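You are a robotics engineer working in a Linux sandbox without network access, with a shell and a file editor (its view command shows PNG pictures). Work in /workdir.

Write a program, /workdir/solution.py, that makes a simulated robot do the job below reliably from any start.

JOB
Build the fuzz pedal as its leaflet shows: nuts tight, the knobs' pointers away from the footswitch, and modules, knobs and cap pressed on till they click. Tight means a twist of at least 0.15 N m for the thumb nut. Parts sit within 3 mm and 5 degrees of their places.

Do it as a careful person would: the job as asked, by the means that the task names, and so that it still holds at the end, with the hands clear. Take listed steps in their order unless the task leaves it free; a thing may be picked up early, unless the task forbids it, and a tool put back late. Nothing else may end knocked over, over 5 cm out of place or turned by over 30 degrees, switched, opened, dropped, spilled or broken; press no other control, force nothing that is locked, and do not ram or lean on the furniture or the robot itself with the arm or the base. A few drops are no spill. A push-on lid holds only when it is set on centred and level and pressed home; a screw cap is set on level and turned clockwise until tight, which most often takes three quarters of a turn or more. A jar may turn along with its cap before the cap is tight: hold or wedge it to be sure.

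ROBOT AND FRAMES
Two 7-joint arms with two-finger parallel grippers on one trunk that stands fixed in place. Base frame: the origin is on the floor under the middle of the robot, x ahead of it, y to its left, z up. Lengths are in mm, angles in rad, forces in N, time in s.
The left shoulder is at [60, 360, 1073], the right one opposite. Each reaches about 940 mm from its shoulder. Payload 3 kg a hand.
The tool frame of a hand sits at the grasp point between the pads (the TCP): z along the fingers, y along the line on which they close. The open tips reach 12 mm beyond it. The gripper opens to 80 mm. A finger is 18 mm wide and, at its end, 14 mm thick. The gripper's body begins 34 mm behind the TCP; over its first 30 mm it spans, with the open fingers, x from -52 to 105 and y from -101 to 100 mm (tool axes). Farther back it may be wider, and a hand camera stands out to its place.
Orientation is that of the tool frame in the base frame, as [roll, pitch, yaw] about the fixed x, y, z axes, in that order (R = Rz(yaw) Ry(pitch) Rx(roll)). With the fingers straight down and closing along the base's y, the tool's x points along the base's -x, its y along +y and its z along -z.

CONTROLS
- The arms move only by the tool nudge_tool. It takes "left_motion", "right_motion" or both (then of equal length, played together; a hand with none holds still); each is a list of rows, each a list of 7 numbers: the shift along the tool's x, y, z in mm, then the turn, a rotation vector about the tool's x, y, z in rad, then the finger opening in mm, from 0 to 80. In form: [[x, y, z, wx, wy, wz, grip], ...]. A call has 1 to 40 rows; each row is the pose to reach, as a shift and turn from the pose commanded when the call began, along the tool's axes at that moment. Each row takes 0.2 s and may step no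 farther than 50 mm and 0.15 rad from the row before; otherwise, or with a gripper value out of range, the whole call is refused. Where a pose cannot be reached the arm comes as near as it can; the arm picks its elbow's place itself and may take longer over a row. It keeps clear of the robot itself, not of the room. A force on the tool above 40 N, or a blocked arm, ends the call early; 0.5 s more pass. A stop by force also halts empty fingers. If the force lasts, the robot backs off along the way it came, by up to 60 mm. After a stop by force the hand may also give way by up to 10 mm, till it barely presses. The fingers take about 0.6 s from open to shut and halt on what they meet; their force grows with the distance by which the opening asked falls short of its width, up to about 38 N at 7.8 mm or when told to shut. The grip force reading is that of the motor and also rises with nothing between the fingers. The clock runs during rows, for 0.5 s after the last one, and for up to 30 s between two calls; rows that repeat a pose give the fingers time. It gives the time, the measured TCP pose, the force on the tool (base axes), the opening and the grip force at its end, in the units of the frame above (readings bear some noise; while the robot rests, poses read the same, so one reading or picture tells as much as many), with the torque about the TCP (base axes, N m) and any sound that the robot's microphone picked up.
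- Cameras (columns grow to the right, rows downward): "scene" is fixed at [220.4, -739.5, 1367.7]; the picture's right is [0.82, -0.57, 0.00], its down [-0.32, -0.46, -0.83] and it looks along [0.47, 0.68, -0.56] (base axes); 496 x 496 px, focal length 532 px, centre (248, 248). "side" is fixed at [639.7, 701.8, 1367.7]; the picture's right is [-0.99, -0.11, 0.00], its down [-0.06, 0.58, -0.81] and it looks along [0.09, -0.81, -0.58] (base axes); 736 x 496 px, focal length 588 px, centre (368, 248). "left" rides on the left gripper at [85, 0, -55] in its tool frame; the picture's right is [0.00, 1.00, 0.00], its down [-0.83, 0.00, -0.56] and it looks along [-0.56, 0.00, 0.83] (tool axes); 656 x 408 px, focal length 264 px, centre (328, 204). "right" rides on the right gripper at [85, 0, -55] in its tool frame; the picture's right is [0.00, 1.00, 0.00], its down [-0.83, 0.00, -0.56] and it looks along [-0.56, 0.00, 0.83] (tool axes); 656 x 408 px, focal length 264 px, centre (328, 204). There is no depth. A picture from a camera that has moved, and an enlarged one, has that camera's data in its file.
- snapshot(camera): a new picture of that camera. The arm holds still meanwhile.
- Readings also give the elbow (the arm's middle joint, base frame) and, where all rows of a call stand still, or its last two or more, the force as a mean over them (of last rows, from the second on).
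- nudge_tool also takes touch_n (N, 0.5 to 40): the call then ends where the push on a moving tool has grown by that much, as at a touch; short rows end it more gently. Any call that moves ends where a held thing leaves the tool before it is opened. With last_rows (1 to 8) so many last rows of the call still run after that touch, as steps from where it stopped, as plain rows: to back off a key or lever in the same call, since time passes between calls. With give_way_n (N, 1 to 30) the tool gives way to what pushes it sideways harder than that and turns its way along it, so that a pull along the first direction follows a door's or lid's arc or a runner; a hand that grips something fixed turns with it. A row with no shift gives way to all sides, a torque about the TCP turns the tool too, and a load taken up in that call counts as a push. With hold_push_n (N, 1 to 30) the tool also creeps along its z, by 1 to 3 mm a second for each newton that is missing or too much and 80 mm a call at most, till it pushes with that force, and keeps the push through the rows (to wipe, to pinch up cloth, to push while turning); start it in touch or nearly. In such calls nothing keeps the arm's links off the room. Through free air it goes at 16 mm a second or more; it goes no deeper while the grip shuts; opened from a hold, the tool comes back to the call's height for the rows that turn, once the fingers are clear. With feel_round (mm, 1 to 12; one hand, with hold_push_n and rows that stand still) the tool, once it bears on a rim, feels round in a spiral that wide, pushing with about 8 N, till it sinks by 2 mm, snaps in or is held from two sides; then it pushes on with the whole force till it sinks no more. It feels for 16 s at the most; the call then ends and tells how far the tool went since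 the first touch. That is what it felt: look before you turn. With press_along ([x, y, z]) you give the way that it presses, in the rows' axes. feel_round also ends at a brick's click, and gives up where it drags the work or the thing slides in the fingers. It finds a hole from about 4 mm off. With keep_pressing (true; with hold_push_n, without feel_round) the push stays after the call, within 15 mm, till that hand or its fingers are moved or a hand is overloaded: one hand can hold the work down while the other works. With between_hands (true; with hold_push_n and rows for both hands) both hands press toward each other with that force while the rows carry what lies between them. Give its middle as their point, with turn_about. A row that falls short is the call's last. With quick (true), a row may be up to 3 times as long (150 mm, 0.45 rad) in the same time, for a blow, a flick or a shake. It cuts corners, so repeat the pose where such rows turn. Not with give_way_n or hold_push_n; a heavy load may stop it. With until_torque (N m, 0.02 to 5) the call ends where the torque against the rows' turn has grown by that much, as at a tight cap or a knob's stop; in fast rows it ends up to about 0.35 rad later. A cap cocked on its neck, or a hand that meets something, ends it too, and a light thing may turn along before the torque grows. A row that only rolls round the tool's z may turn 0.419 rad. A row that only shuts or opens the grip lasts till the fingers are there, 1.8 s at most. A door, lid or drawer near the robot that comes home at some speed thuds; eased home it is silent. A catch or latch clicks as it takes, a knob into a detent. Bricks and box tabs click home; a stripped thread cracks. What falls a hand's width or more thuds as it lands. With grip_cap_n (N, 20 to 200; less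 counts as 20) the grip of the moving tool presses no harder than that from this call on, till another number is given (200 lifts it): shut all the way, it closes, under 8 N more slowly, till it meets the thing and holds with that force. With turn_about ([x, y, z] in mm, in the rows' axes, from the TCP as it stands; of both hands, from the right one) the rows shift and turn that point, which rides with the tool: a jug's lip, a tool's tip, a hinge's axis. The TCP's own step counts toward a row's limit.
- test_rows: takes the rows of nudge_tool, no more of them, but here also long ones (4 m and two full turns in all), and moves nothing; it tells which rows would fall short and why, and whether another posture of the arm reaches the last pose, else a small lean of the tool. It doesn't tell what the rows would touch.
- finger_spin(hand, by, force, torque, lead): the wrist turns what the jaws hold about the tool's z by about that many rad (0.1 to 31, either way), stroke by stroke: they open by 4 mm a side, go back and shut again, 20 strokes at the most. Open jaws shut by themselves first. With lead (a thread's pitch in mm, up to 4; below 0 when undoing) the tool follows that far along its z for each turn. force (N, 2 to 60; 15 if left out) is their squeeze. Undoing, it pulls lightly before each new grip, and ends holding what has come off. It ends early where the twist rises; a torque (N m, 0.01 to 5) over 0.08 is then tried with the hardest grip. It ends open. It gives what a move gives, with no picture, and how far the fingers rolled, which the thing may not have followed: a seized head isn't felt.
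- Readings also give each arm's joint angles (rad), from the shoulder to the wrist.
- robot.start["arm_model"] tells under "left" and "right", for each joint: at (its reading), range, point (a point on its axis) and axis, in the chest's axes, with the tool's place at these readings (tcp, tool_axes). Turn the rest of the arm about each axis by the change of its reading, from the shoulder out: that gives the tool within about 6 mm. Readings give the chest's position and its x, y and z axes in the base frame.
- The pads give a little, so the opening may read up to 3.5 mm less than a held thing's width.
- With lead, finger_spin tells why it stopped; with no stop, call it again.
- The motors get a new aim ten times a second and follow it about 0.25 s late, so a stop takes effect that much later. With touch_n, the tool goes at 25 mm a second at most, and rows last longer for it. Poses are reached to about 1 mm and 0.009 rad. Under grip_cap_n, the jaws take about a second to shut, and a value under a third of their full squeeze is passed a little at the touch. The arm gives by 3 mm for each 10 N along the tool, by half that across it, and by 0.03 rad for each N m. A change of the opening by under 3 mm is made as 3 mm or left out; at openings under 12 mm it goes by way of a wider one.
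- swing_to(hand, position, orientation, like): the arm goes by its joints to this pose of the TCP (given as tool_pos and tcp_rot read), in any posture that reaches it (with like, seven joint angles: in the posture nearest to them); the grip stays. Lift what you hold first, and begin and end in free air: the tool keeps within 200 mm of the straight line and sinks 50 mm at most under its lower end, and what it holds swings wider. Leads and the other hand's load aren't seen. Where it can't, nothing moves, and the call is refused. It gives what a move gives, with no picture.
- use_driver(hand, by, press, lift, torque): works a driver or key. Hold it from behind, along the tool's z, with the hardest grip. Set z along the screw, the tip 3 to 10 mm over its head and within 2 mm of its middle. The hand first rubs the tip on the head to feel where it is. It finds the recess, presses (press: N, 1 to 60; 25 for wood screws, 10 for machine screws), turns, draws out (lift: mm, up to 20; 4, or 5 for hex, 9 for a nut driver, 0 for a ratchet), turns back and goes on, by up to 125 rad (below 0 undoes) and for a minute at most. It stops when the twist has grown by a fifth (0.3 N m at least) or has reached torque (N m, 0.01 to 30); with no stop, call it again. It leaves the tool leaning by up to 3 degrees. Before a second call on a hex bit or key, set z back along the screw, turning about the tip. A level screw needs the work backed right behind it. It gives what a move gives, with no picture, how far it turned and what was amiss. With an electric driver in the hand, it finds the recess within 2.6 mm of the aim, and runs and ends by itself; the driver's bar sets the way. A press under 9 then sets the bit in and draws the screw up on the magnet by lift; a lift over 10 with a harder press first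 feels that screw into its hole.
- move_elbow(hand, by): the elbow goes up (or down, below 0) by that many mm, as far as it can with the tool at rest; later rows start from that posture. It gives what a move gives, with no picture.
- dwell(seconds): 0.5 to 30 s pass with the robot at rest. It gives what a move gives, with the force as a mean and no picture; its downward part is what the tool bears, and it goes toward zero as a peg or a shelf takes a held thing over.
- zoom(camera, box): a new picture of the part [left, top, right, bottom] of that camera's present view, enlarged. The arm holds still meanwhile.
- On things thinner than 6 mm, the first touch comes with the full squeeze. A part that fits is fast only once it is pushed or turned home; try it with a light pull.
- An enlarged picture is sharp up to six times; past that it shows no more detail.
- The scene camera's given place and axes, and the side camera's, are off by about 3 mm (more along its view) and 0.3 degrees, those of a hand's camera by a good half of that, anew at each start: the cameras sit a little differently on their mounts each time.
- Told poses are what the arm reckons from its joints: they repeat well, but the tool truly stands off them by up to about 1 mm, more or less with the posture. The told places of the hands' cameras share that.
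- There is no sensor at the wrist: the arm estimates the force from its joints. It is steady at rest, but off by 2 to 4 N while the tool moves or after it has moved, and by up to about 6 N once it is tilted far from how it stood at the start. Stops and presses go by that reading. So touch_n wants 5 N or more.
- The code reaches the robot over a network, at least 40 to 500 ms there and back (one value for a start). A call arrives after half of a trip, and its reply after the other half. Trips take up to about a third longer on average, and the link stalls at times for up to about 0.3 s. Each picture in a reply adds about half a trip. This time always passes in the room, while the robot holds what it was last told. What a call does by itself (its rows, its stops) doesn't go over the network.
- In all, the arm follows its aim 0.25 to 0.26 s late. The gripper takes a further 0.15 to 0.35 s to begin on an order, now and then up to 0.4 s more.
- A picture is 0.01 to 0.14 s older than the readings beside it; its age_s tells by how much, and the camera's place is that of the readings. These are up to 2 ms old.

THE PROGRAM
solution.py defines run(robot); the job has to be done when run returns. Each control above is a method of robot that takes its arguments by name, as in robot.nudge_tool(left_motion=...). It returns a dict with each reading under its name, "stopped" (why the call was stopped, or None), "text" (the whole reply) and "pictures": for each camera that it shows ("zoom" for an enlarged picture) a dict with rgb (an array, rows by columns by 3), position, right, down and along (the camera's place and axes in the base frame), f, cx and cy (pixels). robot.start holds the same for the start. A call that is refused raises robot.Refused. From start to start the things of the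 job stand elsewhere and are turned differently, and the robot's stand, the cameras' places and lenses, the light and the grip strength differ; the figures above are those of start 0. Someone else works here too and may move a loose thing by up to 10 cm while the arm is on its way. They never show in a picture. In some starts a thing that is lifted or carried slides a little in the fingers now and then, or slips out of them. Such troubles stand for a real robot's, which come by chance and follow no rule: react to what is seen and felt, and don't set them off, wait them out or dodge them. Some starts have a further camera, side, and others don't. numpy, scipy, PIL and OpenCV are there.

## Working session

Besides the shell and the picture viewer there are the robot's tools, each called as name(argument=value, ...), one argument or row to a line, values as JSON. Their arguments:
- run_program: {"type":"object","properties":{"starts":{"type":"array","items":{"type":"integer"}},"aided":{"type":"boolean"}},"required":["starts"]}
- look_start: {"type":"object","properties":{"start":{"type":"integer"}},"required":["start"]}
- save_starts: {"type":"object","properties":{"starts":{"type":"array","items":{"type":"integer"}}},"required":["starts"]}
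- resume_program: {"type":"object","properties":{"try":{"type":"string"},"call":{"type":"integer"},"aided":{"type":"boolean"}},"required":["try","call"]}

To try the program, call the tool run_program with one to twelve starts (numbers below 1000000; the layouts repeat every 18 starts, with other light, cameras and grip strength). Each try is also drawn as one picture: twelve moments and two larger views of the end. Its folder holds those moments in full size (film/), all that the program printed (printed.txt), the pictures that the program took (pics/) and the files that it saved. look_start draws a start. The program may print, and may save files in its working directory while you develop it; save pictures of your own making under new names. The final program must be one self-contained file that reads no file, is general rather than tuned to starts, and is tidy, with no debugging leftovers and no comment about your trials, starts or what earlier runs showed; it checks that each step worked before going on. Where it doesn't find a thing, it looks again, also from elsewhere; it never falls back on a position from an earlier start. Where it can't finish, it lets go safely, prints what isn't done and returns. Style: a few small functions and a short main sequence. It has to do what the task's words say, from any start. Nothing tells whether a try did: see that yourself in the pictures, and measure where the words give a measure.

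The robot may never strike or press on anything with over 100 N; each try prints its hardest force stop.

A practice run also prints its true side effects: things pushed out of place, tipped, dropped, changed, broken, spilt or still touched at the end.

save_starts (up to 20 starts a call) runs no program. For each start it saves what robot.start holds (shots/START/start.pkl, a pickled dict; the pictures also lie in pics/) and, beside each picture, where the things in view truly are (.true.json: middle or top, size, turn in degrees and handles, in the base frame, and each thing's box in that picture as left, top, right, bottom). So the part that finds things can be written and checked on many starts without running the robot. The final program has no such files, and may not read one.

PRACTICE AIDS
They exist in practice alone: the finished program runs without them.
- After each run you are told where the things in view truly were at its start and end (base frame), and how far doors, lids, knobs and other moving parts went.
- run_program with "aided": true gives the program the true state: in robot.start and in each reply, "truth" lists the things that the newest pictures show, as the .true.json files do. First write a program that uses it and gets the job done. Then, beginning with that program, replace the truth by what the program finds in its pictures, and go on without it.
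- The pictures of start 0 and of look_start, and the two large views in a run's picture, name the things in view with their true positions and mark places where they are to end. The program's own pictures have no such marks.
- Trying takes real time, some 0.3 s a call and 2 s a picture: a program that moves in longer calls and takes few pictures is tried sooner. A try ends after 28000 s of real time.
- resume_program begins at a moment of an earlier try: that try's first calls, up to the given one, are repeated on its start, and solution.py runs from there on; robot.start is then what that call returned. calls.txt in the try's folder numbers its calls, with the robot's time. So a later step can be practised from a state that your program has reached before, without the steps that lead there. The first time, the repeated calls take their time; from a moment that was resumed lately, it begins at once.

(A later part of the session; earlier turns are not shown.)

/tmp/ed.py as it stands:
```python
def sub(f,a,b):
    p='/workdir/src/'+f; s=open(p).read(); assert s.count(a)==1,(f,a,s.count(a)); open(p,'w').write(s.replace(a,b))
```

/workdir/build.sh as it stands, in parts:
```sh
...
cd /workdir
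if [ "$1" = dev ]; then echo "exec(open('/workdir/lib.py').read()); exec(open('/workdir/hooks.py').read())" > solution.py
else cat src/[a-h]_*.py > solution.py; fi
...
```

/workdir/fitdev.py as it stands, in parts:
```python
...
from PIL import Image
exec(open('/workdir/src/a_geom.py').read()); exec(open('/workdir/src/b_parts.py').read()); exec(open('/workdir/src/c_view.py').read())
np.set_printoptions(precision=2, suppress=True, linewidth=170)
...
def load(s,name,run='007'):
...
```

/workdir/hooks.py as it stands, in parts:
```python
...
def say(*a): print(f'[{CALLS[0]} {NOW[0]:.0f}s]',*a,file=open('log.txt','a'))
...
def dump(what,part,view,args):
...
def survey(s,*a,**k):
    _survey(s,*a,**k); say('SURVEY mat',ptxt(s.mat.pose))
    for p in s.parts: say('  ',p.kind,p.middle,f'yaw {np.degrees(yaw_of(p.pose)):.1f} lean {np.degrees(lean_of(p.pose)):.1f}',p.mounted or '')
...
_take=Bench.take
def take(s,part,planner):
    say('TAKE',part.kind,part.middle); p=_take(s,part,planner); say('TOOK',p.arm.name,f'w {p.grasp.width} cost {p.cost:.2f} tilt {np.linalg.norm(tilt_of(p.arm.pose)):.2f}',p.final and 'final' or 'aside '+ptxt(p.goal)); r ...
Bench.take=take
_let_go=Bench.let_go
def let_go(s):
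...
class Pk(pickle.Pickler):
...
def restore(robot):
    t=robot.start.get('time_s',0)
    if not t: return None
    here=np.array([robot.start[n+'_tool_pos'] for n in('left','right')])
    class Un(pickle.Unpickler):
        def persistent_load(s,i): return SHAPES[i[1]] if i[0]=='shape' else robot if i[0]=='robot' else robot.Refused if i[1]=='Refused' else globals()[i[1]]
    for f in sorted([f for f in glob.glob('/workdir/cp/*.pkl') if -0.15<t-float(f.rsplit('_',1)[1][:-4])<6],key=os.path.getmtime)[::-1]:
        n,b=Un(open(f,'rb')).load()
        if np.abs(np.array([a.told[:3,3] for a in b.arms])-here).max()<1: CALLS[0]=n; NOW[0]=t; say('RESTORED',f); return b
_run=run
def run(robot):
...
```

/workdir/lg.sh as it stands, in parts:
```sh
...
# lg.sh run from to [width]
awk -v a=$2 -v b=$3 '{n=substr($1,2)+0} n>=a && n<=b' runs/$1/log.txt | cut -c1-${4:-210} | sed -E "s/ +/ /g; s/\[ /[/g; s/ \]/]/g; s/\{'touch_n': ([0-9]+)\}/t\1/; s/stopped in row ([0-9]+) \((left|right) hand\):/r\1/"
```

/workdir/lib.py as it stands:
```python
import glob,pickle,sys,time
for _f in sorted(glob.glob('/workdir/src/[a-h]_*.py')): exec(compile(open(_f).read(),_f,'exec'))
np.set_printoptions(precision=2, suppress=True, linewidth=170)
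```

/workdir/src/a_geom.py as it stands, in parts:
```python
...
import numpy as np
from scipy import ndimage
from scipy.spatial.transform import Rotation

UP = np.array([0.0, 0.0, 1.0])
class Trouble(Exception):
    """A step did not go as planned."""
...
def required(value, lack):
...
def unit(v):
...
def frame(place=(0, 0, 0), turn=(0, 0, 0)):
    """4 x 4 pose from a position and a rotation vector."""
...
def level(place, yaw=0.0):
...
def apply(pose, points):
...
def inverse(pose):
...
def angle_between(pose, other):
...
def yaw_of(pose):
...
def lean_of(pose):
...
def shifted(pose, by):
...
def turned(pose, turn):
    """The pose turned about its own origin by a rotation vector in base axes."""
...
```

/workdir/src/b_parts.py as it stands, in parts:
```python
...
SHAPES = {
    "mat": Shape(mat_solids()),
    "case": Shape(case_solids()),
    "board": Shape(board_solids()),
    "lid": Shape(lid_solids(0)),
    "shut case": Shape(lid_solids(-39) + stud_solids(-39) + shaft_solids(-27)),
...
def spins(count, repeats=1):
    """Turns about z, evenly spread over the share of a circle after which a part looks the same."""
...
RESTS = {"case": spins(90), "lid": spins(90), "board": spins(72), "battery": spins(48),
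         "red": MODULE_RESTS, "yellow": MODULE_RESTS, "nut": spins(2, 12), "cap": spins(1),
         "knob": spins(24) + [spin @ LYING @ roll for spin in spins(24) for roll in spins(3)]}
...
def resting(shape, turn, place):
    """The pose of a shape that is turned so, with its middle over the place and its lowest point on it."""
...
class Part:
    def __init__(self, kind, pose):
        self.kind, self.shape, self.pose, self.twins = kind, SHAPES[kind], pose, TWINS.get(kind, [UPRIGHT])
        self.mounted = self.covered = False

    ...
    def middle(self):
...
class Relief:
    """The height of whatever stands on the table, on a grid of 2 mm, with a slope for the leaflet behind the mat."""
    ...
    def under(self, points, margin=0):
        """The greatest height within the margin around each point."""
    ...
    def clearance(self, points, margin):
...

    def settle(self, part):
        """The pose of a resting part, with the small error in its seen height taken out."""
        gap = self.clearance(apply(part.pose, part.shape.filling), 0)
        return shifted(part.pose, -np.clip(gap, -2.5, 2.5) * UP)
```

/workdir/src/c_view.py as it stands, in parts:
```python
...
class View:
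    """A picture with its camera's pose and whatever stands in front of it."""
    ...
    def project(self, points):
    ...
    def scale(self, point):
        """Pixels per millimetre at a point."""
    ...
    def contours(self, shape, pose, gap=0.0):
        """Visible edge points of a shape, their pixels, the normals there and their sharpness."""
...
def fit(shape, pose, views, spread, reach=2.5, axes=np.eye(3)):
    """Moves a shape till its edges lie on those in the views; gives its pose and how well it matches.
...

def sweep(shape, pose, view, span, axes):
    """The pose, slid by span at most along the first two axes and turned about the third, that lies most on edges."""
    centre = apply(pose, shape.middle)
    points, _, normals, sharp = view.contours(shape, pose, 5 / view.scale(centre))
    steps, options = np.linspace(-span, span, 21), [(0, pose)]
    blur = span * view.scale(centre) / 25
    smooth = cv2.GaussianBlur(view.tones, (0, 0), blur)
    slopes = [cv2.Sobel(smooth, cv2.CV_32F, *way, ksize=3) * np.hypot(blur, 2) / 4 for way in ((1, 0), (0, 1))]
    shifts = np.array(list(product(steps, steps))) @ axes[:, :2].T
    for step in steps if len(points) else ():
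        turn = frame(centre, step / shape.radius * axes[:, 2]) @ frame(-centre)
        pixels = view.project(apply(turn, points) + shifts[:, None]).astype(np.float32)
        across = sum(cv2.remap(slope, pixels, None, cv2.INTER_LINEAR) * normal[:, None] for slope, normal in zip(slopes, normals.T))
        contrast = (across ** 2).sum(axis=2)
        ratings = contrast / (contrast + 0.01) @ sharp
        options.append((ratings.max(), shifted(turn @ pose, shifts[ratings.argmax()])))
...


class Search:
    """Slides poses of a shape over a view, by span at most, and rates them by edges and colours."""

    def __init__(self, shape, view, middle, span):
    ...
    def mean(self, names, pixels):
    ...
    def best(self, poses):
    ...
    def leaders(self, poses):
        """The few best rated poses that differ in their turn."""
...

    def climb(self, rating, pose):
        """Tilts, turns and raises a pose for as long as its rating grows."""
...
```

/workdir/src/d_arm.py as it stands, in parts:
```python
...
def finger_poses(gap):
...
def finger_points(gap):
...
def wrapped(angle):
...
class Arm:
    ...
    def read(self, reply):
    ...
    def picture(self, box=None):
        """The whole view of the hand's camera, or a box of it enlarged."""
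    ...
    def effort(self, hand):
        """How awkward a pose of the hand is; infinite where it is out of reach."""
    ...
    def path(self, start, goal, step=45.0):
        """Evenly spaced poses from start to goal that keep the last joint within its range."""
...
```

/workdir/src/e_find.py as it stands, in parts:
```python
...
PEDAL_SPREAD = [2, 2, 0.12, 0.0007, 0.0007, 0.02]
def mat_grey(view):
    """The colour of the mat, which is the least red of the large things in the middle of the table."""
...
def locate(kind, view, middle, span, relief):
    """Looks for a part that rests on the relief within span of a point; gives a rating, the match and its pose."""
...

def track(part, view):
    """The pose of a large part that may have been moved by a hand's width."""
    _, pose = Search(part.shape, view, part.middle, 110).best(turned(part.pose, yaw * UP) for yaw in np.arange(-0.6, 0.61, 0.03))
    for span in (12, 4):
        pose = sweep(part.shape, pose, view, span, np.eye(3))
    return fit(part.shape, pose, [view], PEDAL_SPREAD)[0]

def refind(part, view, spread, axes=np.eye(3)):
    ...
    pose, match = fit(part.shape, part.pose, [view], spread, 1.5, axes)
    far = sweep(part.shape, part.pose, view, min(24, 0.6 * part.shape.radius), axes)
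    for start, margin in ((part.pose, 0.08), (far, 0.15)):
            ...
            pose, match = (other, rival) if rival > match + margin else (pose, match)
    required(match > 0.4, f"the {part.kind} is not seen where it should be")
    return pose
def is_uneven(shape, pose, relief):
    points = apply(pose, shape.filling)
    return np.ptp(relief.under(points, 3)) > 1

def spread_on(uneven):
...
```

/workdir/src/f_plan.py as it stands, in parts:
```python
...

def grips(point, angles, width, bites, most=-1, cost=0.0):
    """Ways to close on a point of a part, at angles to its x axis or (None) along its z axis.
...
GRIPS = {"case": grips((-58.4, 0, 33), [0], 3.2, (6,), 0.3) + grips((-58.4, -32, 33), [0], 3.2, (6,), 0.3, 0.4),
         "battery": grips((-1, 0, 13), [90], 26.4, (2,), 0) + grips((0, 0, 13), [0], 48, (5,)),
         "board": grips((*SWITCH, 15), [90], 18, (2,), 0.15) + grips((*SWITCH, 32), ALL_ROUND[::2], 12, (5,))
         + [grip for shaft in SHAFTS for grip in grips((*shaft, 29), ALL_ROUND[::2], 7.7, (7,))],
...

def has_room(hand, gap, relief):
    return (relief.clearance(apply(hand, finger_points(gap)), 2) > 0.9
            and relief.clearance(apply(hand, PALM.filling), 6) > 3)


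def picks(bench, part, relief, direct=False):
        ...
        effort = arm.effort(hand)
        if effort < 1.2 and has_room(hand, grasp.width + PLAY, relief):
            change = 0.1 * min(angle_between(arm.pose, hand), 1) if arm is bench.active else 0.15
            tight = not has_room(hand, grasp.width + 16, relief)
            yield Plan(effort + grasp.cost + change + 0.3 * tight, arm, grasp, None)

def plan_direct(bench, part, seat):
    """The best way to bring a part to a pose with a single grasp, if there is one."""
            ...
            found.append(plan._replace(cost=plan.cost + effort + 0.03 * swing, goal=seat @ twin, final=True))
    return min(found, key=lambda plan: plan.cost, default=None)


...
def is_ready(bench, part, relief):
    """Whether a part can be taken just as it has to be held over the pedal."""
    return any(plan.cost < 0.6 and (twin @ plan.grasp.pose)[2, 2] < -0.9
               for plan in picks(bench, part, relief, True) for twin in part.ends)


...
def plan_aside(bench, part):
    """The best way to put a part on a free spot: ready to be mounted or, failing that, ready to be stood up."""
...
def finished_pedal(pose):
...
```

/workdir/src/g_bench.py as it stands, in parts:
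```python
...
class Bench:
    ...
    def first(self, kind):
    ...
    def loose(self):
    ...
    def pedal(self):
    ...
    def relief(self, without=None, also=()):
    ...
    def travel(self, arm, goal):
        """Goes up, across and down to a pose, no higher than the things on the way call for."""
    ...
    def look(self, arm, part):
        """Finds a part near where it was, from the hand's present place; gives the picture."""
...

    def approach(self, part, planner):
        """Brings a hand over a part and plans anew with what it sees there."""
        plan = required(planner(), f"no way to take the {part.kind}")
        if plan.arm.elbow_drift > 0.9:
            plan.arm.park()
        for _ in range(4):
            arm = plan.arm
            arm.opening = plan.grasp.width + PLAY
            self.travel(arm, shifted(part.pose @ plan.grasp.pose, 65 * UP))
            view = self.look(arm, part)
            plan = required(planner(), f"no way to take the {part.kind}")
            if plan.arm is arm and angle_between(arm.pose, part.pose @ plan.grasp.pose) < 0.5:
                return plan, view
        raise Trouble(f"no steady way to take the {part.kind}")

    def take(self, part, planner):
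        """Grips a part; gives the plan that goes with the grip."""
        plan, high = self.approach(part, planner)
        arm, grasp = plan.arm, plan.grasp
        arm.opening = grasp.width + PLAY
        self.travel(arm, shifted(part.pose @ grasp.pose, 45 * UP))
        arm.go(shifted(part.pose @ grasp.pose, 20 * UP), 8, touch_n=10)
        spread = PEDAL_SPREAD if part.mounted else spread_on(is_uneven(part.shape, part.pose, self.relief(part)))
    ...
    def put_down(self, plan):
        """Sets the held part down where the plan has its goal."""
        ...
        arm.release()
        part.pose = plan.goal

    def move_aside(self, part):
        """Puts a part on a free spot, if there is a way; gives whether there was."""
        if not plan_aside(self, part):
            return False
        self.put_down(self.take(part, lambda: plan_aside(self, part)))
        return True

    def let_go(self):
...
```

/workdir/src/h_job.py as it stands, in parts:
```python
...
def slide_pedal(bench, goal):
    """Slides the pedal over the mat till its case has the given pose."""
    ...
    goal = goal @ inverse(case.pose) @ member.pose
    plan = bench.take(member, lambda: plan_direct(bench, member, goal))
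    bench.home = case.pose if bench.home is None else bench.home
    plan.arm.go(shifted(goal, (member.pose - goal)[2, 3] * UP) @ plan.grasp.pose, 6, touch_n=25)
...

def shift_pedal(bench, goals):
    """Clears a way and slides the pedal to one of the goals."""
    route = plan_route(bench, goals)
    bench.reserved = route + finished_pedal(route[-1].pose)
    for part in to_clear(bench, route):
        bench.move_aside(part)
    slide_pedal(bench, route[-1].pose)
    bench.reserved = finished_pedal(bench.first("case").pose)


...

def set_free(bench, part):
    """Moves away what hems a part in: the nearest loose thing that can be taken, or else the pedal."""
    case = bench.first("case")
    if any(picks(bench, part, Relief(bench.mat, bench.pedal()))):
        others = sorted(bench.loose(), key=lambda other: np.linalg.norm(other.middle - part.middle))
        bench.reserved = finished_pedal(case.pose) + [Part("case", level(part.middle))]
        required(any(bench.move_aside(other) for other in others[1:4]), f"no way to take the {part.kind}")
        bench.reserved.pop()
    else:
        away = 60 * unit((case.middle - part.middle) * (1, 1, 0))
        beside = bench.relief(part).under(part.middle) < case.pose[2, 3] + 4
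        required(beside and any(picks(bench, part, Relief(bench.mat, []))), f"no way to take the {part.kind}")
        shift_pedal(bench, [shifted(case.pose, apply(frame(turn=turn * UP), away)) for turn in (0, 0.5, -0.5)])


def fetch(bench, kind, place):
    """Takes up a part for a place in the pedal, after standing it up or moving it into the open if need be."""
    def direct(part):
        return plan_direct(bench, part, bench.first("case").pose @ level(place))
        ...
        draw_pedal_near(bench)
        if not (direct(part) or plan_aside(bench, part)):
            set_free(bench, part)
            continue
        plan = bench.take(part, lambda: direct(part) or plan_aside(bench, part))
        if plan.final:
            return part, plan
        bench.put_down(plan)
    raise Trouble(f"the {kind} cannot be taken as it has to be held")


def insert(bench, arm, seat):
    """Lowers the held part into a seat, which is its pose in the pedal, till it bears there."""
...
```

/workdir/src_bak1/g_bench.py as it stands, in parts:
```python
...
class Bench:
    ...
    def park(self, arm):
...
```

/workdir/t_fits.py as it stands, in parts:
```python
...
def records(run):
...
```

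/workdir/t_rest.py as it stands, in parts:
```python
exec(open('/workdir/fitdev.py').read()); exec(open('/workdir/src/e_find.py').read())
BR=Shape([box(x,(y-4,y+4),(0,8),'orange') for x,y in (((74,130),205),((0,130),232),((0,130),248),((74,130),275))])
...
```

```bash
cd /workdir; cat > /tmp/e6.py <<'EOF'
exec(open('/tmp/ed.py').read())
s=open('/workdir/src/e_find.py').read()
a=s.index('    far = sweep(part.shape'); b=s.index('    required(match > 0.4')
s=s[:a]+'''    for spans, enough in (([4], 0.9), ([min(24, 0.6 * part.shape.radius), 4], 0.52)):
        if match < enough:
            other, rival = fit(part.shape, sweep(part.shape, part.pose, view, spans, axes), [view], spread, 1.0, axes)
            pose, match = (other, rival) if rival > match + 0.08 else (pose, match)
'''+s[b:]
s=s.replace('''    for span in (12, 4):
        pose = sweep(part.shape, pose, view, span, np.eye(3))
    return fit(part.shape, pose, [view], PEDAL_SPREAD)[0]''','''    return fit(part.shape, sweep(part.shape, pose, view, [12, 4]), [view], PEDAL_SPREAD)[0]''')
open('/workdir/src/e_find.py','w').write(s)
s=open('/workdir/src/c_view.py').read()
a=s.index('def sweep('); b=s.index('class Search:')
s=s[:a]+'''def sweep(shape, pose, view, spans, axes=np.eye(3)):
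    """Slides a shape along the first two axes and turns it about the third to where it lies most on edges.

    It tries a grid of poses for each of the spans in turn."""
    for span in spans:
        centre, steps, options = apply(pose, shape.middle), np.linspace(-span, span, 21), [(0, pose)]
        points, _, normals, sharp = view.contours(shape, pose, 5 / view.scale(centre))
        blur = span * view.scale(centre) / 25
        smooth = cv2.GaussianBlur(view.tones, (0, 0), blur) * np.hypot(blur, 2)
        slopes = [cv2.Sobel(smooth, -1, *way, ksize=3) / 4 for way in ((1, 0), (0, 1))]
        shifts = np.array(list(product(steps, steps))) @ axes[:, :2].T
        for step in steps if len(points) else ():
            turn = frame(centre, step / shape.radius * axes[:, 2]) @ frame(-centre)
            pixels = view.project(apply(turn, points) + shifts[:, None]).astype(np.float32)
            across = sum(cv2.remap(slope, pixels, None, cv2.INTER_LINEAR) * normal[:, None]
                         for slope, normal in zip(slopes, normals.T))
            contrast = (across ** 2).sum(axis=2)
            ratings = contrast / (contrast + 0.01) @ sharp
            options.append((ratings.max(), shifted(turn @ pose, shifts[ratings.argmax()])))
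        _, pose = max(options, key=lambda option: option[0])
    return pose


'''+s[b:]
open('/workdir/src/c_view.py','w').write(s)
EOF
python /tmp/e6.py; cat > mk_looks.py <<'EOF'
exec(open('/workdir/lib.py').read())
import json,os
from PIL import Image
out=[]
num=r'\[\s*([-\d.]+)\s+([-\d.]+)\s+([-\d.]+)\s*\]'
for d in sorted(glob.glob('runs/03[689]_*')+glob.glob('runs/04*')):
    if not os.path.exists(d+'/log.txt'): continue
    zc=[int(l.split()[0]) for l in open(d+'/calls.txt') if l.strip().endswith('zoom')]; zp=sorted(glob.glob(d+'/pics/*_zoom.png'))
    if len(zc)!=len(zp): print('skip',d,len(zc),len(zp)); continue
    mat=None; prior={}; seen=False
    for l in open(d+'/log.txt'):
        c=int(l[1:].split()[0]) if l.startswith('[') else 0
        m=re.search(r'SURVEY mat '+num+r' yaw ([-\d.]+)',l)
        if m: mat=level(list(map(float,m.groups()[:3])),np.radians(float(m[4])))
        m=re.search(r'locate (\w+) r ([\d.]+) m ([\d.]+) '+num+r' yaw ([-\d.]+) lean ([-\d.]+) d '+num+r'.*\| T '+num+r' yaw (-?\d+) tilt (\d+)',l)
        if m and c in zc:
            g=m.groups(); kind=g[0]; f=list(map(float,g[1:])); tilt=f[-1]; T=np.array(f[10:13])
            if np.linalg.norm(T)>15: continue
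            if kind in('board','lid') or tilt not in(0,90) or f[1]<.7:
                j=json.load(open(zp[zc.index(c)][:-3]+'json')); out.append(dict(run=d[5:],call=c,kind=kind,m=f[1],png=zp[zc.index(c)],cam=j,mat=mat,origin=np.array(f[2:5]),yaw=f[5],lean=f[6],d=np.array(f[7:10]),T=T,tyaw=f[13],tilt=tilt))
pickle.dump(out,open('v/looks.pkl','wb')); print(len(out)); print(out[0]['cam'])
for o in out:
    if o['m']<.65 or abs(o['lean']-o['tilt'])>3: print(o['run'],o['call'],o['kind'],o['m'],o['lean'],o['tilt'],o['T'])
EOF
python mk_looks.py
```

```text
157
{'position': [741.7, 205.6, 910.3], 'right': [-0.0049, 0.9954, -0.0958], 'down': [0.833, 0.0572, 0.5504], 'along': [0.5533, -0.0772, -0.8294], 'f': 582.1, 'cx': 308.2, 'cy': 138.9, 'age_s': 0.1}
036_start36 114 board 0.61 5.6 5.0 [ 0.1 -0.1  1.2]
036_start36 205 red 1.0 0.3 180.0 [ 0.2 -0.3 -0.1]
036_start36 284 red 1.0 0.4 180.0 [ 0.2 -0.1 -0.8]
036_start36 364 red 1.0 0.4 180.0 [ 0.8  0.  -1. ]
036_start36 443 red 1.0 0.4 180.0 [ 0.7 -0.1 -0.8]
036_start36 550 yellow 1.0 0.3 180.0 [ 0.7 -0.1 -0.2]
036_start38 142 red 1.0 0.2 180.0 [-0.3 -1.2  0. ]
036_start38 220 red 1.0 0.2 180.0 [ 0.5 -0.8 -0.1]
036_start38 326 yellow 1.0 0.2 180.0 [ 0.7 -0.6 -0.3]
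036_start39 130 red 1.0 0.2 180.0 [-0.2 -0.3  0.6]
036_start39 221 yellow 1.0 0.2 180.0 [-0.8 -0.7  0.2]
036_start39 299 yellow 1.0 0.2 180.0 [-0.  -0.9  0.3]
036_start40 148 red 1.0 0.3 180.0 [ 0.7 -0.2  0.3]
036_start42 166 red 1.0 0.2 180.0 [-0.7 -0.3  0. ]
036_start43 221 red 1.0 0.2 180.0 [-0.1 -0.7 -0.1]
036_start43 299 red 1.0 0.1 180.0 [-0.3 -0.4 -0. ]
036_start43 391 yellow 1.0 0.3 180.0 [-0.2 -0.8 -0.2]
036_start44 201 yellow 1.0 0.3 180.0 [0.7 0.2 0.1]
036_start45 150 red 1.0 0.1 180.0 [-1.3 -0.5 -0.4]
036_start45 228 red 1.0 0.1 180.0 [-1.4 -0.7 -0.4]
036_start45 303 red 1.0 0.3 180.0 [-1.  -0.6 -0.8]
036_start45 448 yellow 1.0 0.1 180.0 [-0.2  1.  -1.2]
036_start45 526 yellow 1.0 0.1 180.0 [ 0.2  0.4 -1.2]
036_start46 146 red 1.0 0.2 180.0 [ 0.6 -0.6  0.3]
038_start36 109 board 0.63 5.4 5.0 [-0.   0.5 -0. ]
038_start36 174 yellow 1.0 0.2 180.0 [ 0.7 -0.3 -0.1]
038_start36 242 lid 0.64 4.6 5.0 [ 0.7 -0.7  0.6]
038_start37 75 board 0.46 1.3 0.0 [-1.   0.  -0.7]
038_start38 117 red 1.0 0.1 180.0 [-0.1 -1.   0. ]
038_start38 222 yellow 1.0 0.2 180.0 [ 0.5 -0.2 -0. ]
038_start44 170 yellow 1.0 0.3 180.0 [ 0.8 -0.5  0.3]
038_start45 151 red 1.0 0.1 180.0 [-0.7 -0.8 -0.5]
038_start45 243 yellow 1.0 0.0 180.0 [ 0.1  1.1 -1.2]
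038_start48 94 board 0.42 2.7 0.0 [-0.1  0.2 -1.6]
038_start48 111 board 0.56 0.2 0.0 [-0.8 -0.7 -0.9]
038_start48 154 red 1.0 0.1 180.0 [0.2 1.1 0.8]
038_start48 231 yellow 1.0 0.1 180.0 [-0.6 -0.8 -0.3]
038_start49 138 yellow 1.0 0.3 180.0 [ 0.4 -0.6  0.1]
038_start50 116 red 1.0 0.3 180.0 [-0.  -0.6 -0. ]
038_start50 414 cap 0.31 0.0 0.0 [ 6.1 -3.7  0.6]
038_start51 104 board 0.47 6.6 8.0 [ 2.7 -1.3 -2.1]
038_start52 152 red 1.0 0.3 180.0 [-0.1  0.7  0.1]
038_start53 89 board 0.23 7.9 9.0 [-0.5 -0.6  0.1]
038_start53 107 board 0.46 11.5 9.0 [-0.1  0.  -2.3]
038_start53 165 red 1.0 0.2 180.0 [1.4 0.5 0.1]
038_start53 233 yellow 1.0 0.1 180.0 [ 1.1  0.2 -0.2]
039_start39 132 red 0.98 0.2 180.0 [-0.7 -0.4  0.3]
039_start39 221 yellow 0.98 0.2 180.0 [-0.1 -0.6  0.3]
039_start40 151 red 0.99 0.2 180.0 [-0.7 -0.1  0.3]
039_start40 166 red 0.99 0.2 180.0 [-0.4 -1.4  0. ]
039_start43 175 red 0.98 0.1 180.0 [ 0.1 -0.7  0.1]
039_start43 245 yellow 0.99 0.3 180.0 [ 0.8 -0.5  0.4]
039_start44 388 knob 0.48 0.0 28.0 [ 1.8 -1.1 -2.1]
039_start44 408 knob 0.49 0.0 28.0 [ 1.6 -1.2 -2.1]
039_start44 428 knob 0.49 0.0 28.0 [ 2.  -0.9 -2.3]
039_start44 448 knob 0.49 0.1 28.0 [ 1.1 -0.6 -2. ]
039_start45 178 red 0.98 0.1 180.0 [-1.  -0.1 -0.5]
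039_start45 268 yellow 1.0 0.0 180.0 [ 0.4  0.7 -1.3]
039_start48 93 board 0.41 7.3 0.0 [-1.3  1.  -5.6]
039_start48 110 board 0.5 3.8 0.0 [-1.3 -0.8 -4.9]
039_start48 124 board 0.34 0.4 0.0 [ 0.1  2.  -0.2]
039_start48 168 red 0.98 0.3 180.0 [-0.8 -1.1  0.3]
039_start48 237 yellow 0.99 0.4 180.0 [ 0.5 -1.  -0.2]
039_start51 105 board 0.49 8.1 8.0 [ 3.1 -1.3 -0.1]
039_start51 145 red 0.98 0.2 180.0 [ 0.3 -0.9  0.2]
039_start51 243 yellow 0.98 0.2 180.0 [ 0.6 -0.5 -0.1]
039_start53 87 board 0.36 0.2 9.0 [ 5.3 -0.4 -6.3]
039_start53 162 red 1.0 0.3 180.0 [0.6 0.1 0.4]
039_start53 229 yellow 1.0 0.1 180.0 [ 1.2  0.7 -0.2]
```

```bash
cd /workdir; cat > t_loc.py <<'EOF'
exec(open('/workdir/t_fits.py').read())
from PIL import Image
from multiprocessing import Pool
if os.environ.get('X'): exec(open(os.environ['X']).read())
def view_at(o):
    j=o['cam']; cam=frame(j['position'],Rotation.from_matrix(np.transpose([j[n] for n in('right','down','along')])).as_rotvec())
    v=View(np.array(Image.open(o['png']).convert('RGB')),j['f'],(j['cx']-.5,j['cy']-.5),cam,None)
    v.grey=next(records(o['run']))['grey'] if os.path.exists(f"runs/{o['run']}/fits.pkl") else mat_grey(v)
    v.screens=[(FINGER,cam@inverse(MOUNT)@p) for p in finger_poses({'board':20,'lid':16}.get(o['kind'],28))]
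    return v
def one(o):
    cv2.setNumThreads(1); v=view_at(o); sh=SHAPES[o['kind']]; t0=time.time()
    true=apply(level(o['origin'],np.radians(o['yaw'])),sh.middle)-o['T']; rel=Relief(Part('mat',o['mat']),[])
    r,m,p=locate(o['kind'],v,true+np.random.default_rng(o['call']).uniform(-3,3,3),12,rel)
    return o['run'],o['call'],o['kind'],f"was {o['m']} r {r:.2f} m {m:.2f} lean {np.degrees(lean_of(p)):.1f}/{o['tilt']} dyaw {np.degrees(wrapped(yaw_of(p)-np.radians(o['tyaw']))):.1f}",apply(p,sh.middle)-true,m,abs(np.degrees(lean_of(p))-o['tilt']),time.time()-t0
if __name__=='__main__':
    L=[o for o in pickle.load(open('v/looks.pkl','rb')) if o['tilt']!=180 and not o['run'].startswith('036') and o['kind'] in sys.argv[1].split(',')]
    out=Pool(2).map(one,L); print(len(out),'mean m',np.mean([o[5] for o in out]).round(3),'dt',np.mean([o[7] for o in out]).round(1))
    for o in out:
        if o[5]<.65 or o[6]>2: print(*o[:5])
EOF
time python t_loc.py board,lid,knob,battery,cap,nut
```

```text
75 mean m 0.772 dt 0.8
038_start48 94 board was 0.42 r 1.48 m 0.51 lean 3.1/0.0 dyaw 0.8 [ 0.81  1.41 -2.13]
038_start51 104 board was 0.47 r 1.50 m 0.50 lean 3.3/8.0 dyaw 3.9 [ 2.38 -2.11 -4.62]
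038_start53 89 board was 0.23 r 1.41 m 0.36 lean 3.3/9.0 dyaw 4.5 [-1.63 -1.21 -2.47]
039_start39 106 board was 0.85 r 1.46 m 0.42 lean 1.7/7.0 dyaw 4.5 [ 0.62 -1.48  0.63]
039_start40 110 board was 0.74 r 1.52 m 0.51 lean 9.3/10.0 dyaw 1.1 [ 7.52  0.48 -2.32]
039_start44 388 knob was 0.48 r 1.47 m 0.45 lean 0.0/28.0 dyaw 8.1 [ 3.79 -1.78 -2.94]
039_start44 408 knob was 0.49 r 1.49 m 0.47 lean 0.0/28.0 dyaw 0.1 [ 3.4  -3.42 -2.2 ]
039_start44 428 knob was 0.49 r 1.47 m 0.46 lean 0.0/28.0 dyaw 4.4 [ 4.06 -2.   -3.65]
039_start44 448 knob was 0.49 r 1.54 m 0.54 lean 0.0/28.0 dyaw 6.7 [ 3.2  -1.23 -3.04]
039_start45 485 knob was 0.93 r 1.87 m 0.94 lean 90.0/87.0 dyaw -8.0 [-2.14 -8.8  -8.87]
039_start45 488 knob was 0.81 r 1.14 m 0.36 lean 90.0/87.0 dyaw -106.5 [-0.32 -0.95 -9.66]
039_start48 110 board was 0.5 r 1.36 m 0.39 lean 0.4/0.0 dyaw 1.4 [-1.21 -0.23 -6.21]
039_start51 105 board was 0.49 r 1.64 m 0.58 lean 6.6/8.0 dyaw 2.6 [ 1.79 -0.18 -4.43]
039_start53 87 board was 0.36 r 1.45 m 0.38 lean 3.4/9.0 dyaw 5.0 [-0.69 -1.69  0.67]
039_start53 105 board was 0.83 r 1.57 m 0.59 lean 12.1/9.0 dyaw -0.3 [-0.3   6.14  0.59]
real	0m33.755s
user	1m3.717s
sys	0m0.432s
```

```bash
cd /workdir; cat > /tmp/x1.py <<'EOF'
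from scipy.optimize import linprog
def support(self, shape, pose):
    centre, points = apply(pose, shape.middle), apply(pose, shape.filling)
    x, y, _ = (points - centre).T
    rise, *tilt = linprog([1, 0, 0], -np.c_[np.ones(len(x)), y, -x], points[:, 2] - self.under(points), bounds=[(None, None), (-0.5, 0.5), (-0.5, 0.5)]).x
    return frame(centre + rise * UP, (*tilt, 0)) @ shifted(pose, -centre)
Relief.support=support
MODE=os.environ.get('MODE','')
def locate(kind, view, middle, span, relief):
    shape = SHAPES[kind]
    ground = np.median(relief.under(middle + shape.filling - shape.middle))
    place = view.ground(view.project(middle), ground + shape.middle[2]) - shape.middle[2] * UP
    search, options = Search(shape, view, place + shape.middle[2] * UP, span), []
    def polish(rating,pose,uneven):
        for reach in (max(2.0, shape.radius / 20),1.5)[:1+('2' in MODE and uneven)]:
            pose, match = fit(shape, pose, [view], spread_on(uneven), reach)
        options.append((rating + match - uneven * 3 / shape.radius, match, pose))
    flats=search.leaders(resting(shape, rest, place) for rest in RESTS[kind])
    for flat in flats: polish(*flat,False)
    for rating,pose in flats:
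        if max(o[1] for o in options)>.78: break
        polish(*search.climb(rating,pose),True)
        if 's' in MODE:
            p=pose
            for _ in range(3):
                r,p=search.best([relief.support(shape,turned(p,y*UP)) for y in (-.06,0,.06)])
            polish(r,p,True); polish(*search.climb(r,p),True)
        if 't' in MODE:
            centre=apply(pose,shape.middle); tilt=min(.45,9/shape.radius)
            ps=[frame(centre+h*UP,tilt*s[:3,0])@shifted(pose,-centre) for s in spins(8) for h in (3,7)]+[shifted(pose,8*UP)]
            polish(*search.climb(*search.best(ps)),True)
    return max(options, key=lambda option: option[0])
EOF
for m in s t st2; do echo MODE $m; MODE=$m X=/tmp/x1.py python t_loc.py board,lid,knob,battery,cap,nut; done
```

```text
MODE s
75 mean m 0.849 dt 0.9
039_start44 388 knob was 0.48 r 2.02 m 0.98 lean 31.1/28.0 dyaw -4.4 [ 3.97 -0.91 -1.13]
039_start44 408 knob was 0.49 r 2.02 m 0.98 lean 30.7/28.0 dyaw -2.9 [ 3.55 -0.99 -1.13]
039_start44 428 knob was 0.49 r 2.02 m 0.98 lean 30.9/28.0 dyaw -4.2 [ 4.18 -0.91 -1.13]
039_start44 448 knob was 0.49 r 2.04 m 0.99 lean 31.7/28.0 dyaw 0.0 [ 3.13 -0.99 -0.16]
039_start45 485 knob was 0.93 r 1.87 m 0.94 lean 90.0/87.0 dyaw -8.0 [-2.14 -8.8  -8.87]
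MODE t
75 mean m 0.834 dt 0.7
038_start53 89 board was 0.23 r 1.41 m 0.36 lean 3.3/9.0 dyaw 4.5 [-1.63 -1.21 -2.47]
039_start44 388 knob was 0.48 r 2.02 m 0.98 lean 31.1/28.0 dyaw -4.4 [ 3.97 -0.91 -1.13]
039_start44 408 knob was 0.49 r 2.06 m 0.99 lean 37.0/28.0 dyaw -1.6 [ 3.07 -0.6  -0.48]
039_start44 428 knob was 0.49 r 2.02 m 0.98 lean 30.9/28.0 dyaw -4.2 [ 4.18 -0.91 -1.13]
039_start44 448 knob was 0.49 r 2.05 m 0.99 lean 35.2/28.0 dyaw 2.1 [ 2.62 -0.75  0.04]
039_start45 485 knob was 0.93 r 1.87 m 0.94 lean 90.0/87.0 dyaw -8.0 [-2.14 -8.8  -8.87]
039_start53 87 board was 0.36 r 1.45 m 0.38 lean 3.4/9.0 dyaw 5.0 [-0.69 -1.69  0.67]
MODE st2
75 mean m 0.849 dt 1.2
039_start44 388 knob was 0.48 r 2.02 m 0.98 lean 31.1/28.0 dyaw -4.4 [ 3.96 -0.96 -1.06]
039_start44 408 knob was 0.49 r 2.06 m 0.99 lean 37.3/28.0 dyaw -2.2 [ 3.06 -0.15 -0.98]
039_start44 428 knob was 0.49 r 2.02 m 0.98 lean 31.0/28.0 dyaw -4.3 [ 4.18 -0.94 -1.07]
039_start44 448 knob was 0.49 r 2.05 m 0.99 lean 37.0/28.0 dyaw 2.2 [ 2.56 -0.61  0.18]
039_start45 485 knob was 0.93 r 1.87 m 0.94 lean 90.0/87.0 dyaw -8.0 [-2.14 -8.8  -8.87]
```

```bash
cd /workdir; cat > /tmp/e7.py <<'EOF'
exec(open('/tmp/ed.py').read())
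sub('a_geom.py','from scipy import ndimage\n','from scipy import ndimage\nfrom scipy.optimize import linprog\n')
sub('b_parts.py','''    def settle(self, part):''','''    def support(self, shape, pose):
        """The pose tipped and lowered till the shape rests on the relief."""
        centre, points = apply(pose, shape.middle), apply(pose, shape.filling)
        x, y, _ = (points - centre).T
        rise, *tilt = linprog([1, 0, 0], np.c_[-np.ones(len(x)), -y, x], points[:, 2] - self.under(points),
                              bounds=[(None, None), (-0.5, 0.5), (-0.5, 0.5)]).x
        return frame(centre + rise * UP, (*tilt, 0)) @ shifted(pose, -centre)

    def settle(self, part):''')
sub('b_parts.py','self.mounted = self.covered = False','self.mounted = self.covered = self.wedged = False')
sub('c_view.py','''    def climb(self''','''    def prop(self, pose, relief):
        """The best rating and pose near the given one in which the shape rests on a relief."""
        for _ in range(3):
            rating, pose = self.best(relief.support(self.shape, turned(pose, yaw * UP)) for yaw in (-0.06, 0, 0.06))
        return rating, pose

    def climb(self''')
s=open('/workdir/src/e_find.py').read()
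a=s.index('    shape = SHAPES[kind]\n    ground'); b=s.index('def track(')
s=s[:a]+'''    def fitted(rating, pose, uneven):
        pose, match = fit(shape, pose, [view], spread_on(uneven), max(2.0, shape.radius / 20))
        return rating + match - uneven * 3 / shape.radius, match, pose

    shape = SHAPES[kind]
    ground = np.median(relief.under(middle + shape.filling - shape.middle))
    middle = view.ground(view.project(middle), ground + shape.middle[2])
    search = Search(shape, view, middle, span)
    flats = search.leaders(resting(shape, rest, middle - shape.middle[2] * UP) for rest in RESTS[kind])
    options = [fitted(*flat, False) for flat in flats]
    for rating, pose in flats:
        if is_uneven(shape, pose, relief) and max(match for _, match, _ in options) < 0.78:
            propped = search.prop(pose, relief)
            options += [fitted(*option, True) for option in (propped, search.climb(*propped), search.climb(rating, pose))]
    return max(options, key=lambda option: option[0])


'''+s[b:]
s=s.replace('''    points = apply(pose, shape.filling)
    return np.ptp(relief.under(points, 3)) > 1''','''    return np.ptp(relief.under(apply(pose, shape.filling), 9)) > 1''')
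open('/workdir/src/e_find.py','w').write(s)

sub('f_plan.py','''grips((-1, 0, 13), [90], 26.4, (2,), 0) + grips((0, 0, 13), [0], 48, (5,)),''',
'''grips((-1, 0, 13), [90], 26.4, (2,), 0) + grips((0, 0, 13), [0], 48, (5,))
         + grips((-16, 0, 13), [90], 26.4, (3, 0), cost=0.5) + grips((13, 0, 13), [90], 26.4, (3, 0), cost=0.5),''')
sub('f_plan.py','''def has_room(hand, gap, relief):
    return (relief.clearance(apply(hand, finger_points(gap)), 2) > 0.9
            and relief.clearance(apply(hand, PALM.filling), 6) > 3)
''','''def has_room(hand, gap, relief, margin=2):
    return (relief.clearance(apply(hand, finger_points(gap)), margin) > 0.45 * margin
            and relief.clearance(apply(hand, PALM.filling), 3 * margin) > 3)


def opening_for(part, grasp):
    return grasp.width + (PLAY / 2 if part.wedged else PLAY)
''')
sub('f_plan.py','''        if effort < 1.2 and has_room(hand, grasp.width + PLAY, relief):
            change = 0.1 * min(angle_between(arm.pose, hand), 1) if arm is bench.active else 0.15
            tight = not has_room(hand, grasp.width + 16, relief)
''','''        if effort < 1.2 and has_room(hand, opening_for(part, grasp), relief, 0 if part.wedged else 2):
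            change = 0.1 * min(angle_between(arm.pose, hand), 1) if arm is bench.active else 0.15
            tight = not has_room(hand, grasp.width + (PLAY if part.wedged else 16), relief)
''')
sub('f_plan.py','''    return min(found, key=lambda plan: plan.cost, default=None)
''','''    return cheapest(found)
''')
sub('f_plan.py','''def grips(point''','''def cheapest(plans):
    return min(plans, key=lambda plan: plan.cost, default=None)


def grips(point''')
sub('f_plan.py','''    """Whether a part can be taken just as it has to be held over the pedal."""
    return any(plan.cost < 0.6 and (twin @ plan.grasp.pose)[2, 2] < -0.9
               for plan in picks(bench, part, relief, True) for twin in part.ends)
''','''    """Whether a part can be taken just as it has to be held over each of its places in the pedal."""
    plans = [plan for plan in picks(bench, part, relief, True) if plan.cost < 0.6]
    return all(any(plan.arm.effort(seat.pose @ twin @ plan.grasp.pose) < 0.7 for plan, twin in product(plans, part.twins))
               for seat in bench.reserved if seat.kind == part.kind)
''')
s=open('/workdir/src/g_bench.py').read()
a=s.index('    def approach('); b=s.index('        self.travel(arm, shifted(part.pose @ grasp.pose, 45 * UP))')
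s=s[:a]+'''    def approach(self, part, planner):
        """Brings a hand over a part and plans anew with what it sees there; gives the plan and the picture."""
        plan = required(planner() or cheapest(picks(self, part, Relief(self.mat, []))), f"the {part.kind} is out of reach")
        if plan.arm.elbow_drift > 0.9:
            plan.arm.park()
        for _ in range(4):
            arm = plan.arm
            arm.opening = opening_for(part, plan.grasp)
            self.travel(arm, shifted(part.pose @ plan.grasp.pose, 65 * UP))
            view, plan = self.look(arm, part), planner()
            if not plan or plan.arm is arm and angle_between(arm.pose, part.pose @ plan.grasp.pose) < 0.5:
                return plan, view
        raise Trouble(f"no steady way to take the {part.kind}")

    def take(self, part, planner):
        """Grips a part; gives the plan that goes with the grip, or None where there is no way."""
        plan, high = self.approach(part, planner)
        if not plan:
            return None
        arm, grasp = plan.arm, plan.grasp
        arm.opening = opening_for(part, grasp)
'''+s[b:]
open('/workdir/src/g_bench.py','w').write(s)
sub('g_bench.py','''        if not plan_aside(self, part):
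            return False
        self.put_down(self.take(part, lambda: plan_aside(self, part)))
        return True
''','''        plan = plan_aside(self, part) and self.take(part, lambda: plan_aside(self, part))
        if plan:
            self.put_down(plan)
        return bool(plan)
''')
sub('g_bench.py','''        part.pose = plan.goal
''','''        part.pose, part.wedged = plan.goal, False
''')
sub('h_job.py','''    plan = bench.take(member, lambda: plan_direct(bench, member, goal))
''','''    plan = required(bench.take(member, lambda: plan_direct(bench, member, goal)), "no way to take hold of the pedal")
''')
sub('h_job.py','''    slide_pedal(bench, route[-1].pose)
    bench.reserved = finished_pedal(bench.first("case").pose)
''','''    slide_pedal(bench, route[-1].pose)
''')
sub('h_job.py','''        shift_pedal(bench, goals)

''','''        shift_pedal(bench, goals)
    bench.reserved = finished_pedal(bench.first("case").pose)

''')
s=open('/workdir/src/h_job.py').read()
a=s.index('def set_free('); b=s.index('def fetch(')
s=s[:a]+'''def set_free(bench, part):
    """Moves away what hems a part in, a loose thing or the pedal; failing that, the fingers do with less room."""
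    case = bench.first("case")
    beside = bench.relief(part).under(part.middle) < case.pose[2, 3] + 4
    if any(picks(bench, part, Relief(bench.mat, bench.pedal()))):
        others = sorted(bench.loose(), key=lambda other: np.linalg.norm(other.middle - part.middle))
        bench.reserved.append(Part("case", level(part.middle)))
        if any(bench.move_aside(other) for other in others[1:4]):
            return
    elif beside and any(picks(bench, part, Relief(bench.mat, []))):
        away = 60 * unit((case.middle - part.middle) * (1, 1, 0))
        shift_pedal(bench, [shifted(case.pose, apply(frame(turn=turn * UP), away)) for turn in (0, 0.5, -0.5)])
        return
    required(not part.wedged, f"no way to take the {part.kind}")
    part.wedged = True


'''+s[b:]
open('/workdir/src/h_job.py','w').write(s)
sub('h_job.py','''        if not (direct(part) or plan_aside(bench, part)):
            set_free(bench, part)
            continue
        plan = bench.take(part, lambda: direct(part) or plan_aside(bench, part))
        if plan.final:
            return part, plan
        bench.put_down(plan)
''','''        plan = bench.take(part, lambda: direct(part) or plan_aside(bench, part))
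        if not plan:
            set_free(bench, part)
        elif plan.final:
            return part, plan
        else:
            bench.put_down(plan)
''')
s=open('/workdir/hooks.py').read()
s=s.replace("p=_take(s,part,planner); say(","p=_take(s,part,planner)\n    if not p: say('NO WAY'); return p\n    say(")
s=s.replace("n,b=Un(open(f,'rb')).load()\n","n,b=Un(open(f,'rb')).load()\n        for p in b.parts+b.reserved: p.wedged=False\n")
open('/workdir/hooks.py','w').write(s)
EOF
python /tmp/e7.py; python t_loc.py board,lid,knob,battery,cap,nut; (python t_survey.py 0 1 2 3 4 5 6 7 8 > /tmp/s1.txt &  python t_survey.py 9 10 11 12 13 14 15 16 17 > /tmp/s2.txt; wait); cat /tmp/s1.txt /tmp/s2.txt; grep -h "left the tool" runs/03[689]*/log.txt | cut -c1-60 | wc -l
```

```text
75 mean m 0.848 dt 0.8
039_start44 388 knob was 0.48 r 2.02 m 0.98 lean 31.1/28.0 dyaw -4.4 [ 3.97 -0.91 -1.13]
039_start44 428 knob was 0.49 r 2.02 m 0.98 lean 30.9/28.0 dyaw -4.2 [ 4.18 -0.91 -1.13]
039_start44 448 knob was 0.49 r 2.04 m 0.99 lean 31.7/28.0 dyaw 0.0 [ 3.13 -0.99 -0.16]
039_start45 485 knob was 0.93 r 1.87 m 0.94 lean 90.0/87.0 dyaw -8.0 [-2.14 -8.8  -8.87]
L0 mat [ 753. -116.  745.] case 2.24 [1.15] lid 2.12 boar 1.82 batt 2.24 BAD(e2 dy0 lean10/0) [0.95] nut 2.07 1.94 [1.23] red 2.15 yell 2.34 [1.53] cap 1.82 [1.12] knob 2.24 1.71 1.60 [1.46] 13s
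L1 mat [755. -62. 749.] case 2.21 [1.19] lid 2.20 boar 1.69 batt 2.02 [0.93] nut 2.15 2.03 [1.24] red 2.26 yell 2.36 cap 1.87 [1.18] knob 2.07 1.94 1.62 [1.31] 15s
L2 mat [753. -14. 748.] case 2.21 [1.22] lid 2.25 boar 1.80 batt 2.04 [1.01] nut 2.45 2.09 [1.26] red 2.16 yell 2.07 BAD(e1 dy-5 lean85/90) cap 1.89 [1.19] knob 2.00 BAD(e2 dy13 lean0/0) 1.85 1.72 [1.17] 14s
L3 mat [752.  35. 746.] case 2.09 [1.21] lid 2.17 boar 1.74 batt 1.84 nut 1.91 1.91 [1.46] red 2.17 yell 2.02 cap 1.70 [1.17] knob 2.06 1.86 1.53 [1.26] 12s
L4 mat [755.  35. 749.] case 2.15 [1.22] lid 2.23 boar 1.84 batt 2.13 [0.93] nut 2.12 2.00 [1.45] red 2.32 yell 2.25 cap 1.80 [1.16] knob 1.96 1.89 1.66 [1.05] 11s
L5 mat [754. -14. 750.] case 2.19 [1.27] lid 2.25 boar 1.71 batt 2.08 nut 2.10 2.08 [1.51] red 2.28 yell 2.23 cap 1.92 [1.17] knob 2.02 1.67 1.61 [1.06] 13s
L6 mat [750. -16. 747.] case 2.18 [1.22] lid 2.21 boar 1.72 batt 2.04 [0.92] nut 2.12 2.05 [1.31] red 2.36 yell 2.06 cap 2.00 [1.15] knob 1.99 1.63 1.61 [1.27] 12s
L7 mat [752.  86. 748.] case 2.17 lid 2.16 [1.10] boar 1.87 batt 2.13 nut 1.91 1.86 [1.35] red 2.29 yell 2.30 cap 1.65 [1.16] knob 1.89 1.84 1.60 [1.48] 10s
L8 mat [752.  83. 748.] case 2.15 [1.21] lid 2.18 boar 1.79 batt 2.20 nut 1.88 1.83 [1.49] red 2.33 yell 2.26 cap 1.70 [1.16] knob 1.96 1.93 1.82 [1.20] 12s
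L9 mat [752. -65. 747.] case 2.20 [1.22] lid 2.17 boar 1.75 batt 2.12 [0.92] nut 2.01 1.98 [1.34] red 2.32 yell 2.21 cap 1.93 [1.16] knob 1.75 1.47 1.70 [1.36] 16s
L10 mat [ 753. -117.  748.] case 2.17 [1.15] lid 2.18 boar 1.74 batt 2.10 [0.90] nut 1.90 BAD(e6 dy-93 lean0/0) 1.88 [1.26] red 2.31 BAD(e7 dy179 lean90/90) yell 2.16 [1.50] cap 1.73 [1.19] knob 1.88 1.79 1.40 [1.44] 13s
L11 mat [753.  35. 749.] case 2.19 [1.40] lid 2.22 boar 1.85 batt 2.10 [1.02] nut 1.98 1.85 [1.37] red 2.28 yell 2.06 cap 1.91 [1.17] knob 1.90 1.83 1.70 [1.01] 15s
L12 mat [753. -64. 750.] case 2.19 [1.25] lid 2.25 boar 1.80 batt 2.05 [1.01] nut 2.02 1.98 [1.28] red 2.31 yell 2.28 cap 2.00 [1.18] knob 2.06 2.05 1.98 [1.07] 12s
L13 mat [752. -15. 746.] case 2.17 [1.17] lid 2.07 boar 1.84 batt 2.00 nut 1.99 1.78 [1.42] red 2.34 yell 2.36 cap 1.93 [1.20] knob 2.16 BAD(e5 dy14 lean0/0) 1.76 1.35 [1.60] 13s
L14 mat [753.  36. 751.] case 2.15 [1.25] lid 2.19 boar 1.83 batt 2.11 [0.91] nut 1.99 1.93 [1.31] red 2.32 yell 2.08 cap 1.97 [1.18] knob 2.06 2.04 1.60 [1.44] 13s
L15 mat [753.  86. 747.] case 2.16 [1.19] lid 2.11 boar 1.87 batt 2.08 nut 2.01 2.00 [1.31] red 2.22 yell 2.25 cap 1.99 [1.14] knob 2.01 1.94 1.79 [1.14] 15s
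L16 mat [754. -68. 748.] case 2.22 [1.25] lid 2.27 boar 1.73 batt 2.02 nut 2.24 1.88 [1.38] red 2.15 yell 2.20 cap 2.01 [1.15] knob 2.00 1.73 1.62 [1.43] 11s
L17 mat [755.  37. 748.] case 2.20 [1.20] lid 2.17 boar 1.87 batt 2.13 nut 2.18 1.90 [1.41] red 2.17 yell 2.29 cap 1.70 [1.19] knob 1.82 1.74 1.62 [1.38] 14s
7
```

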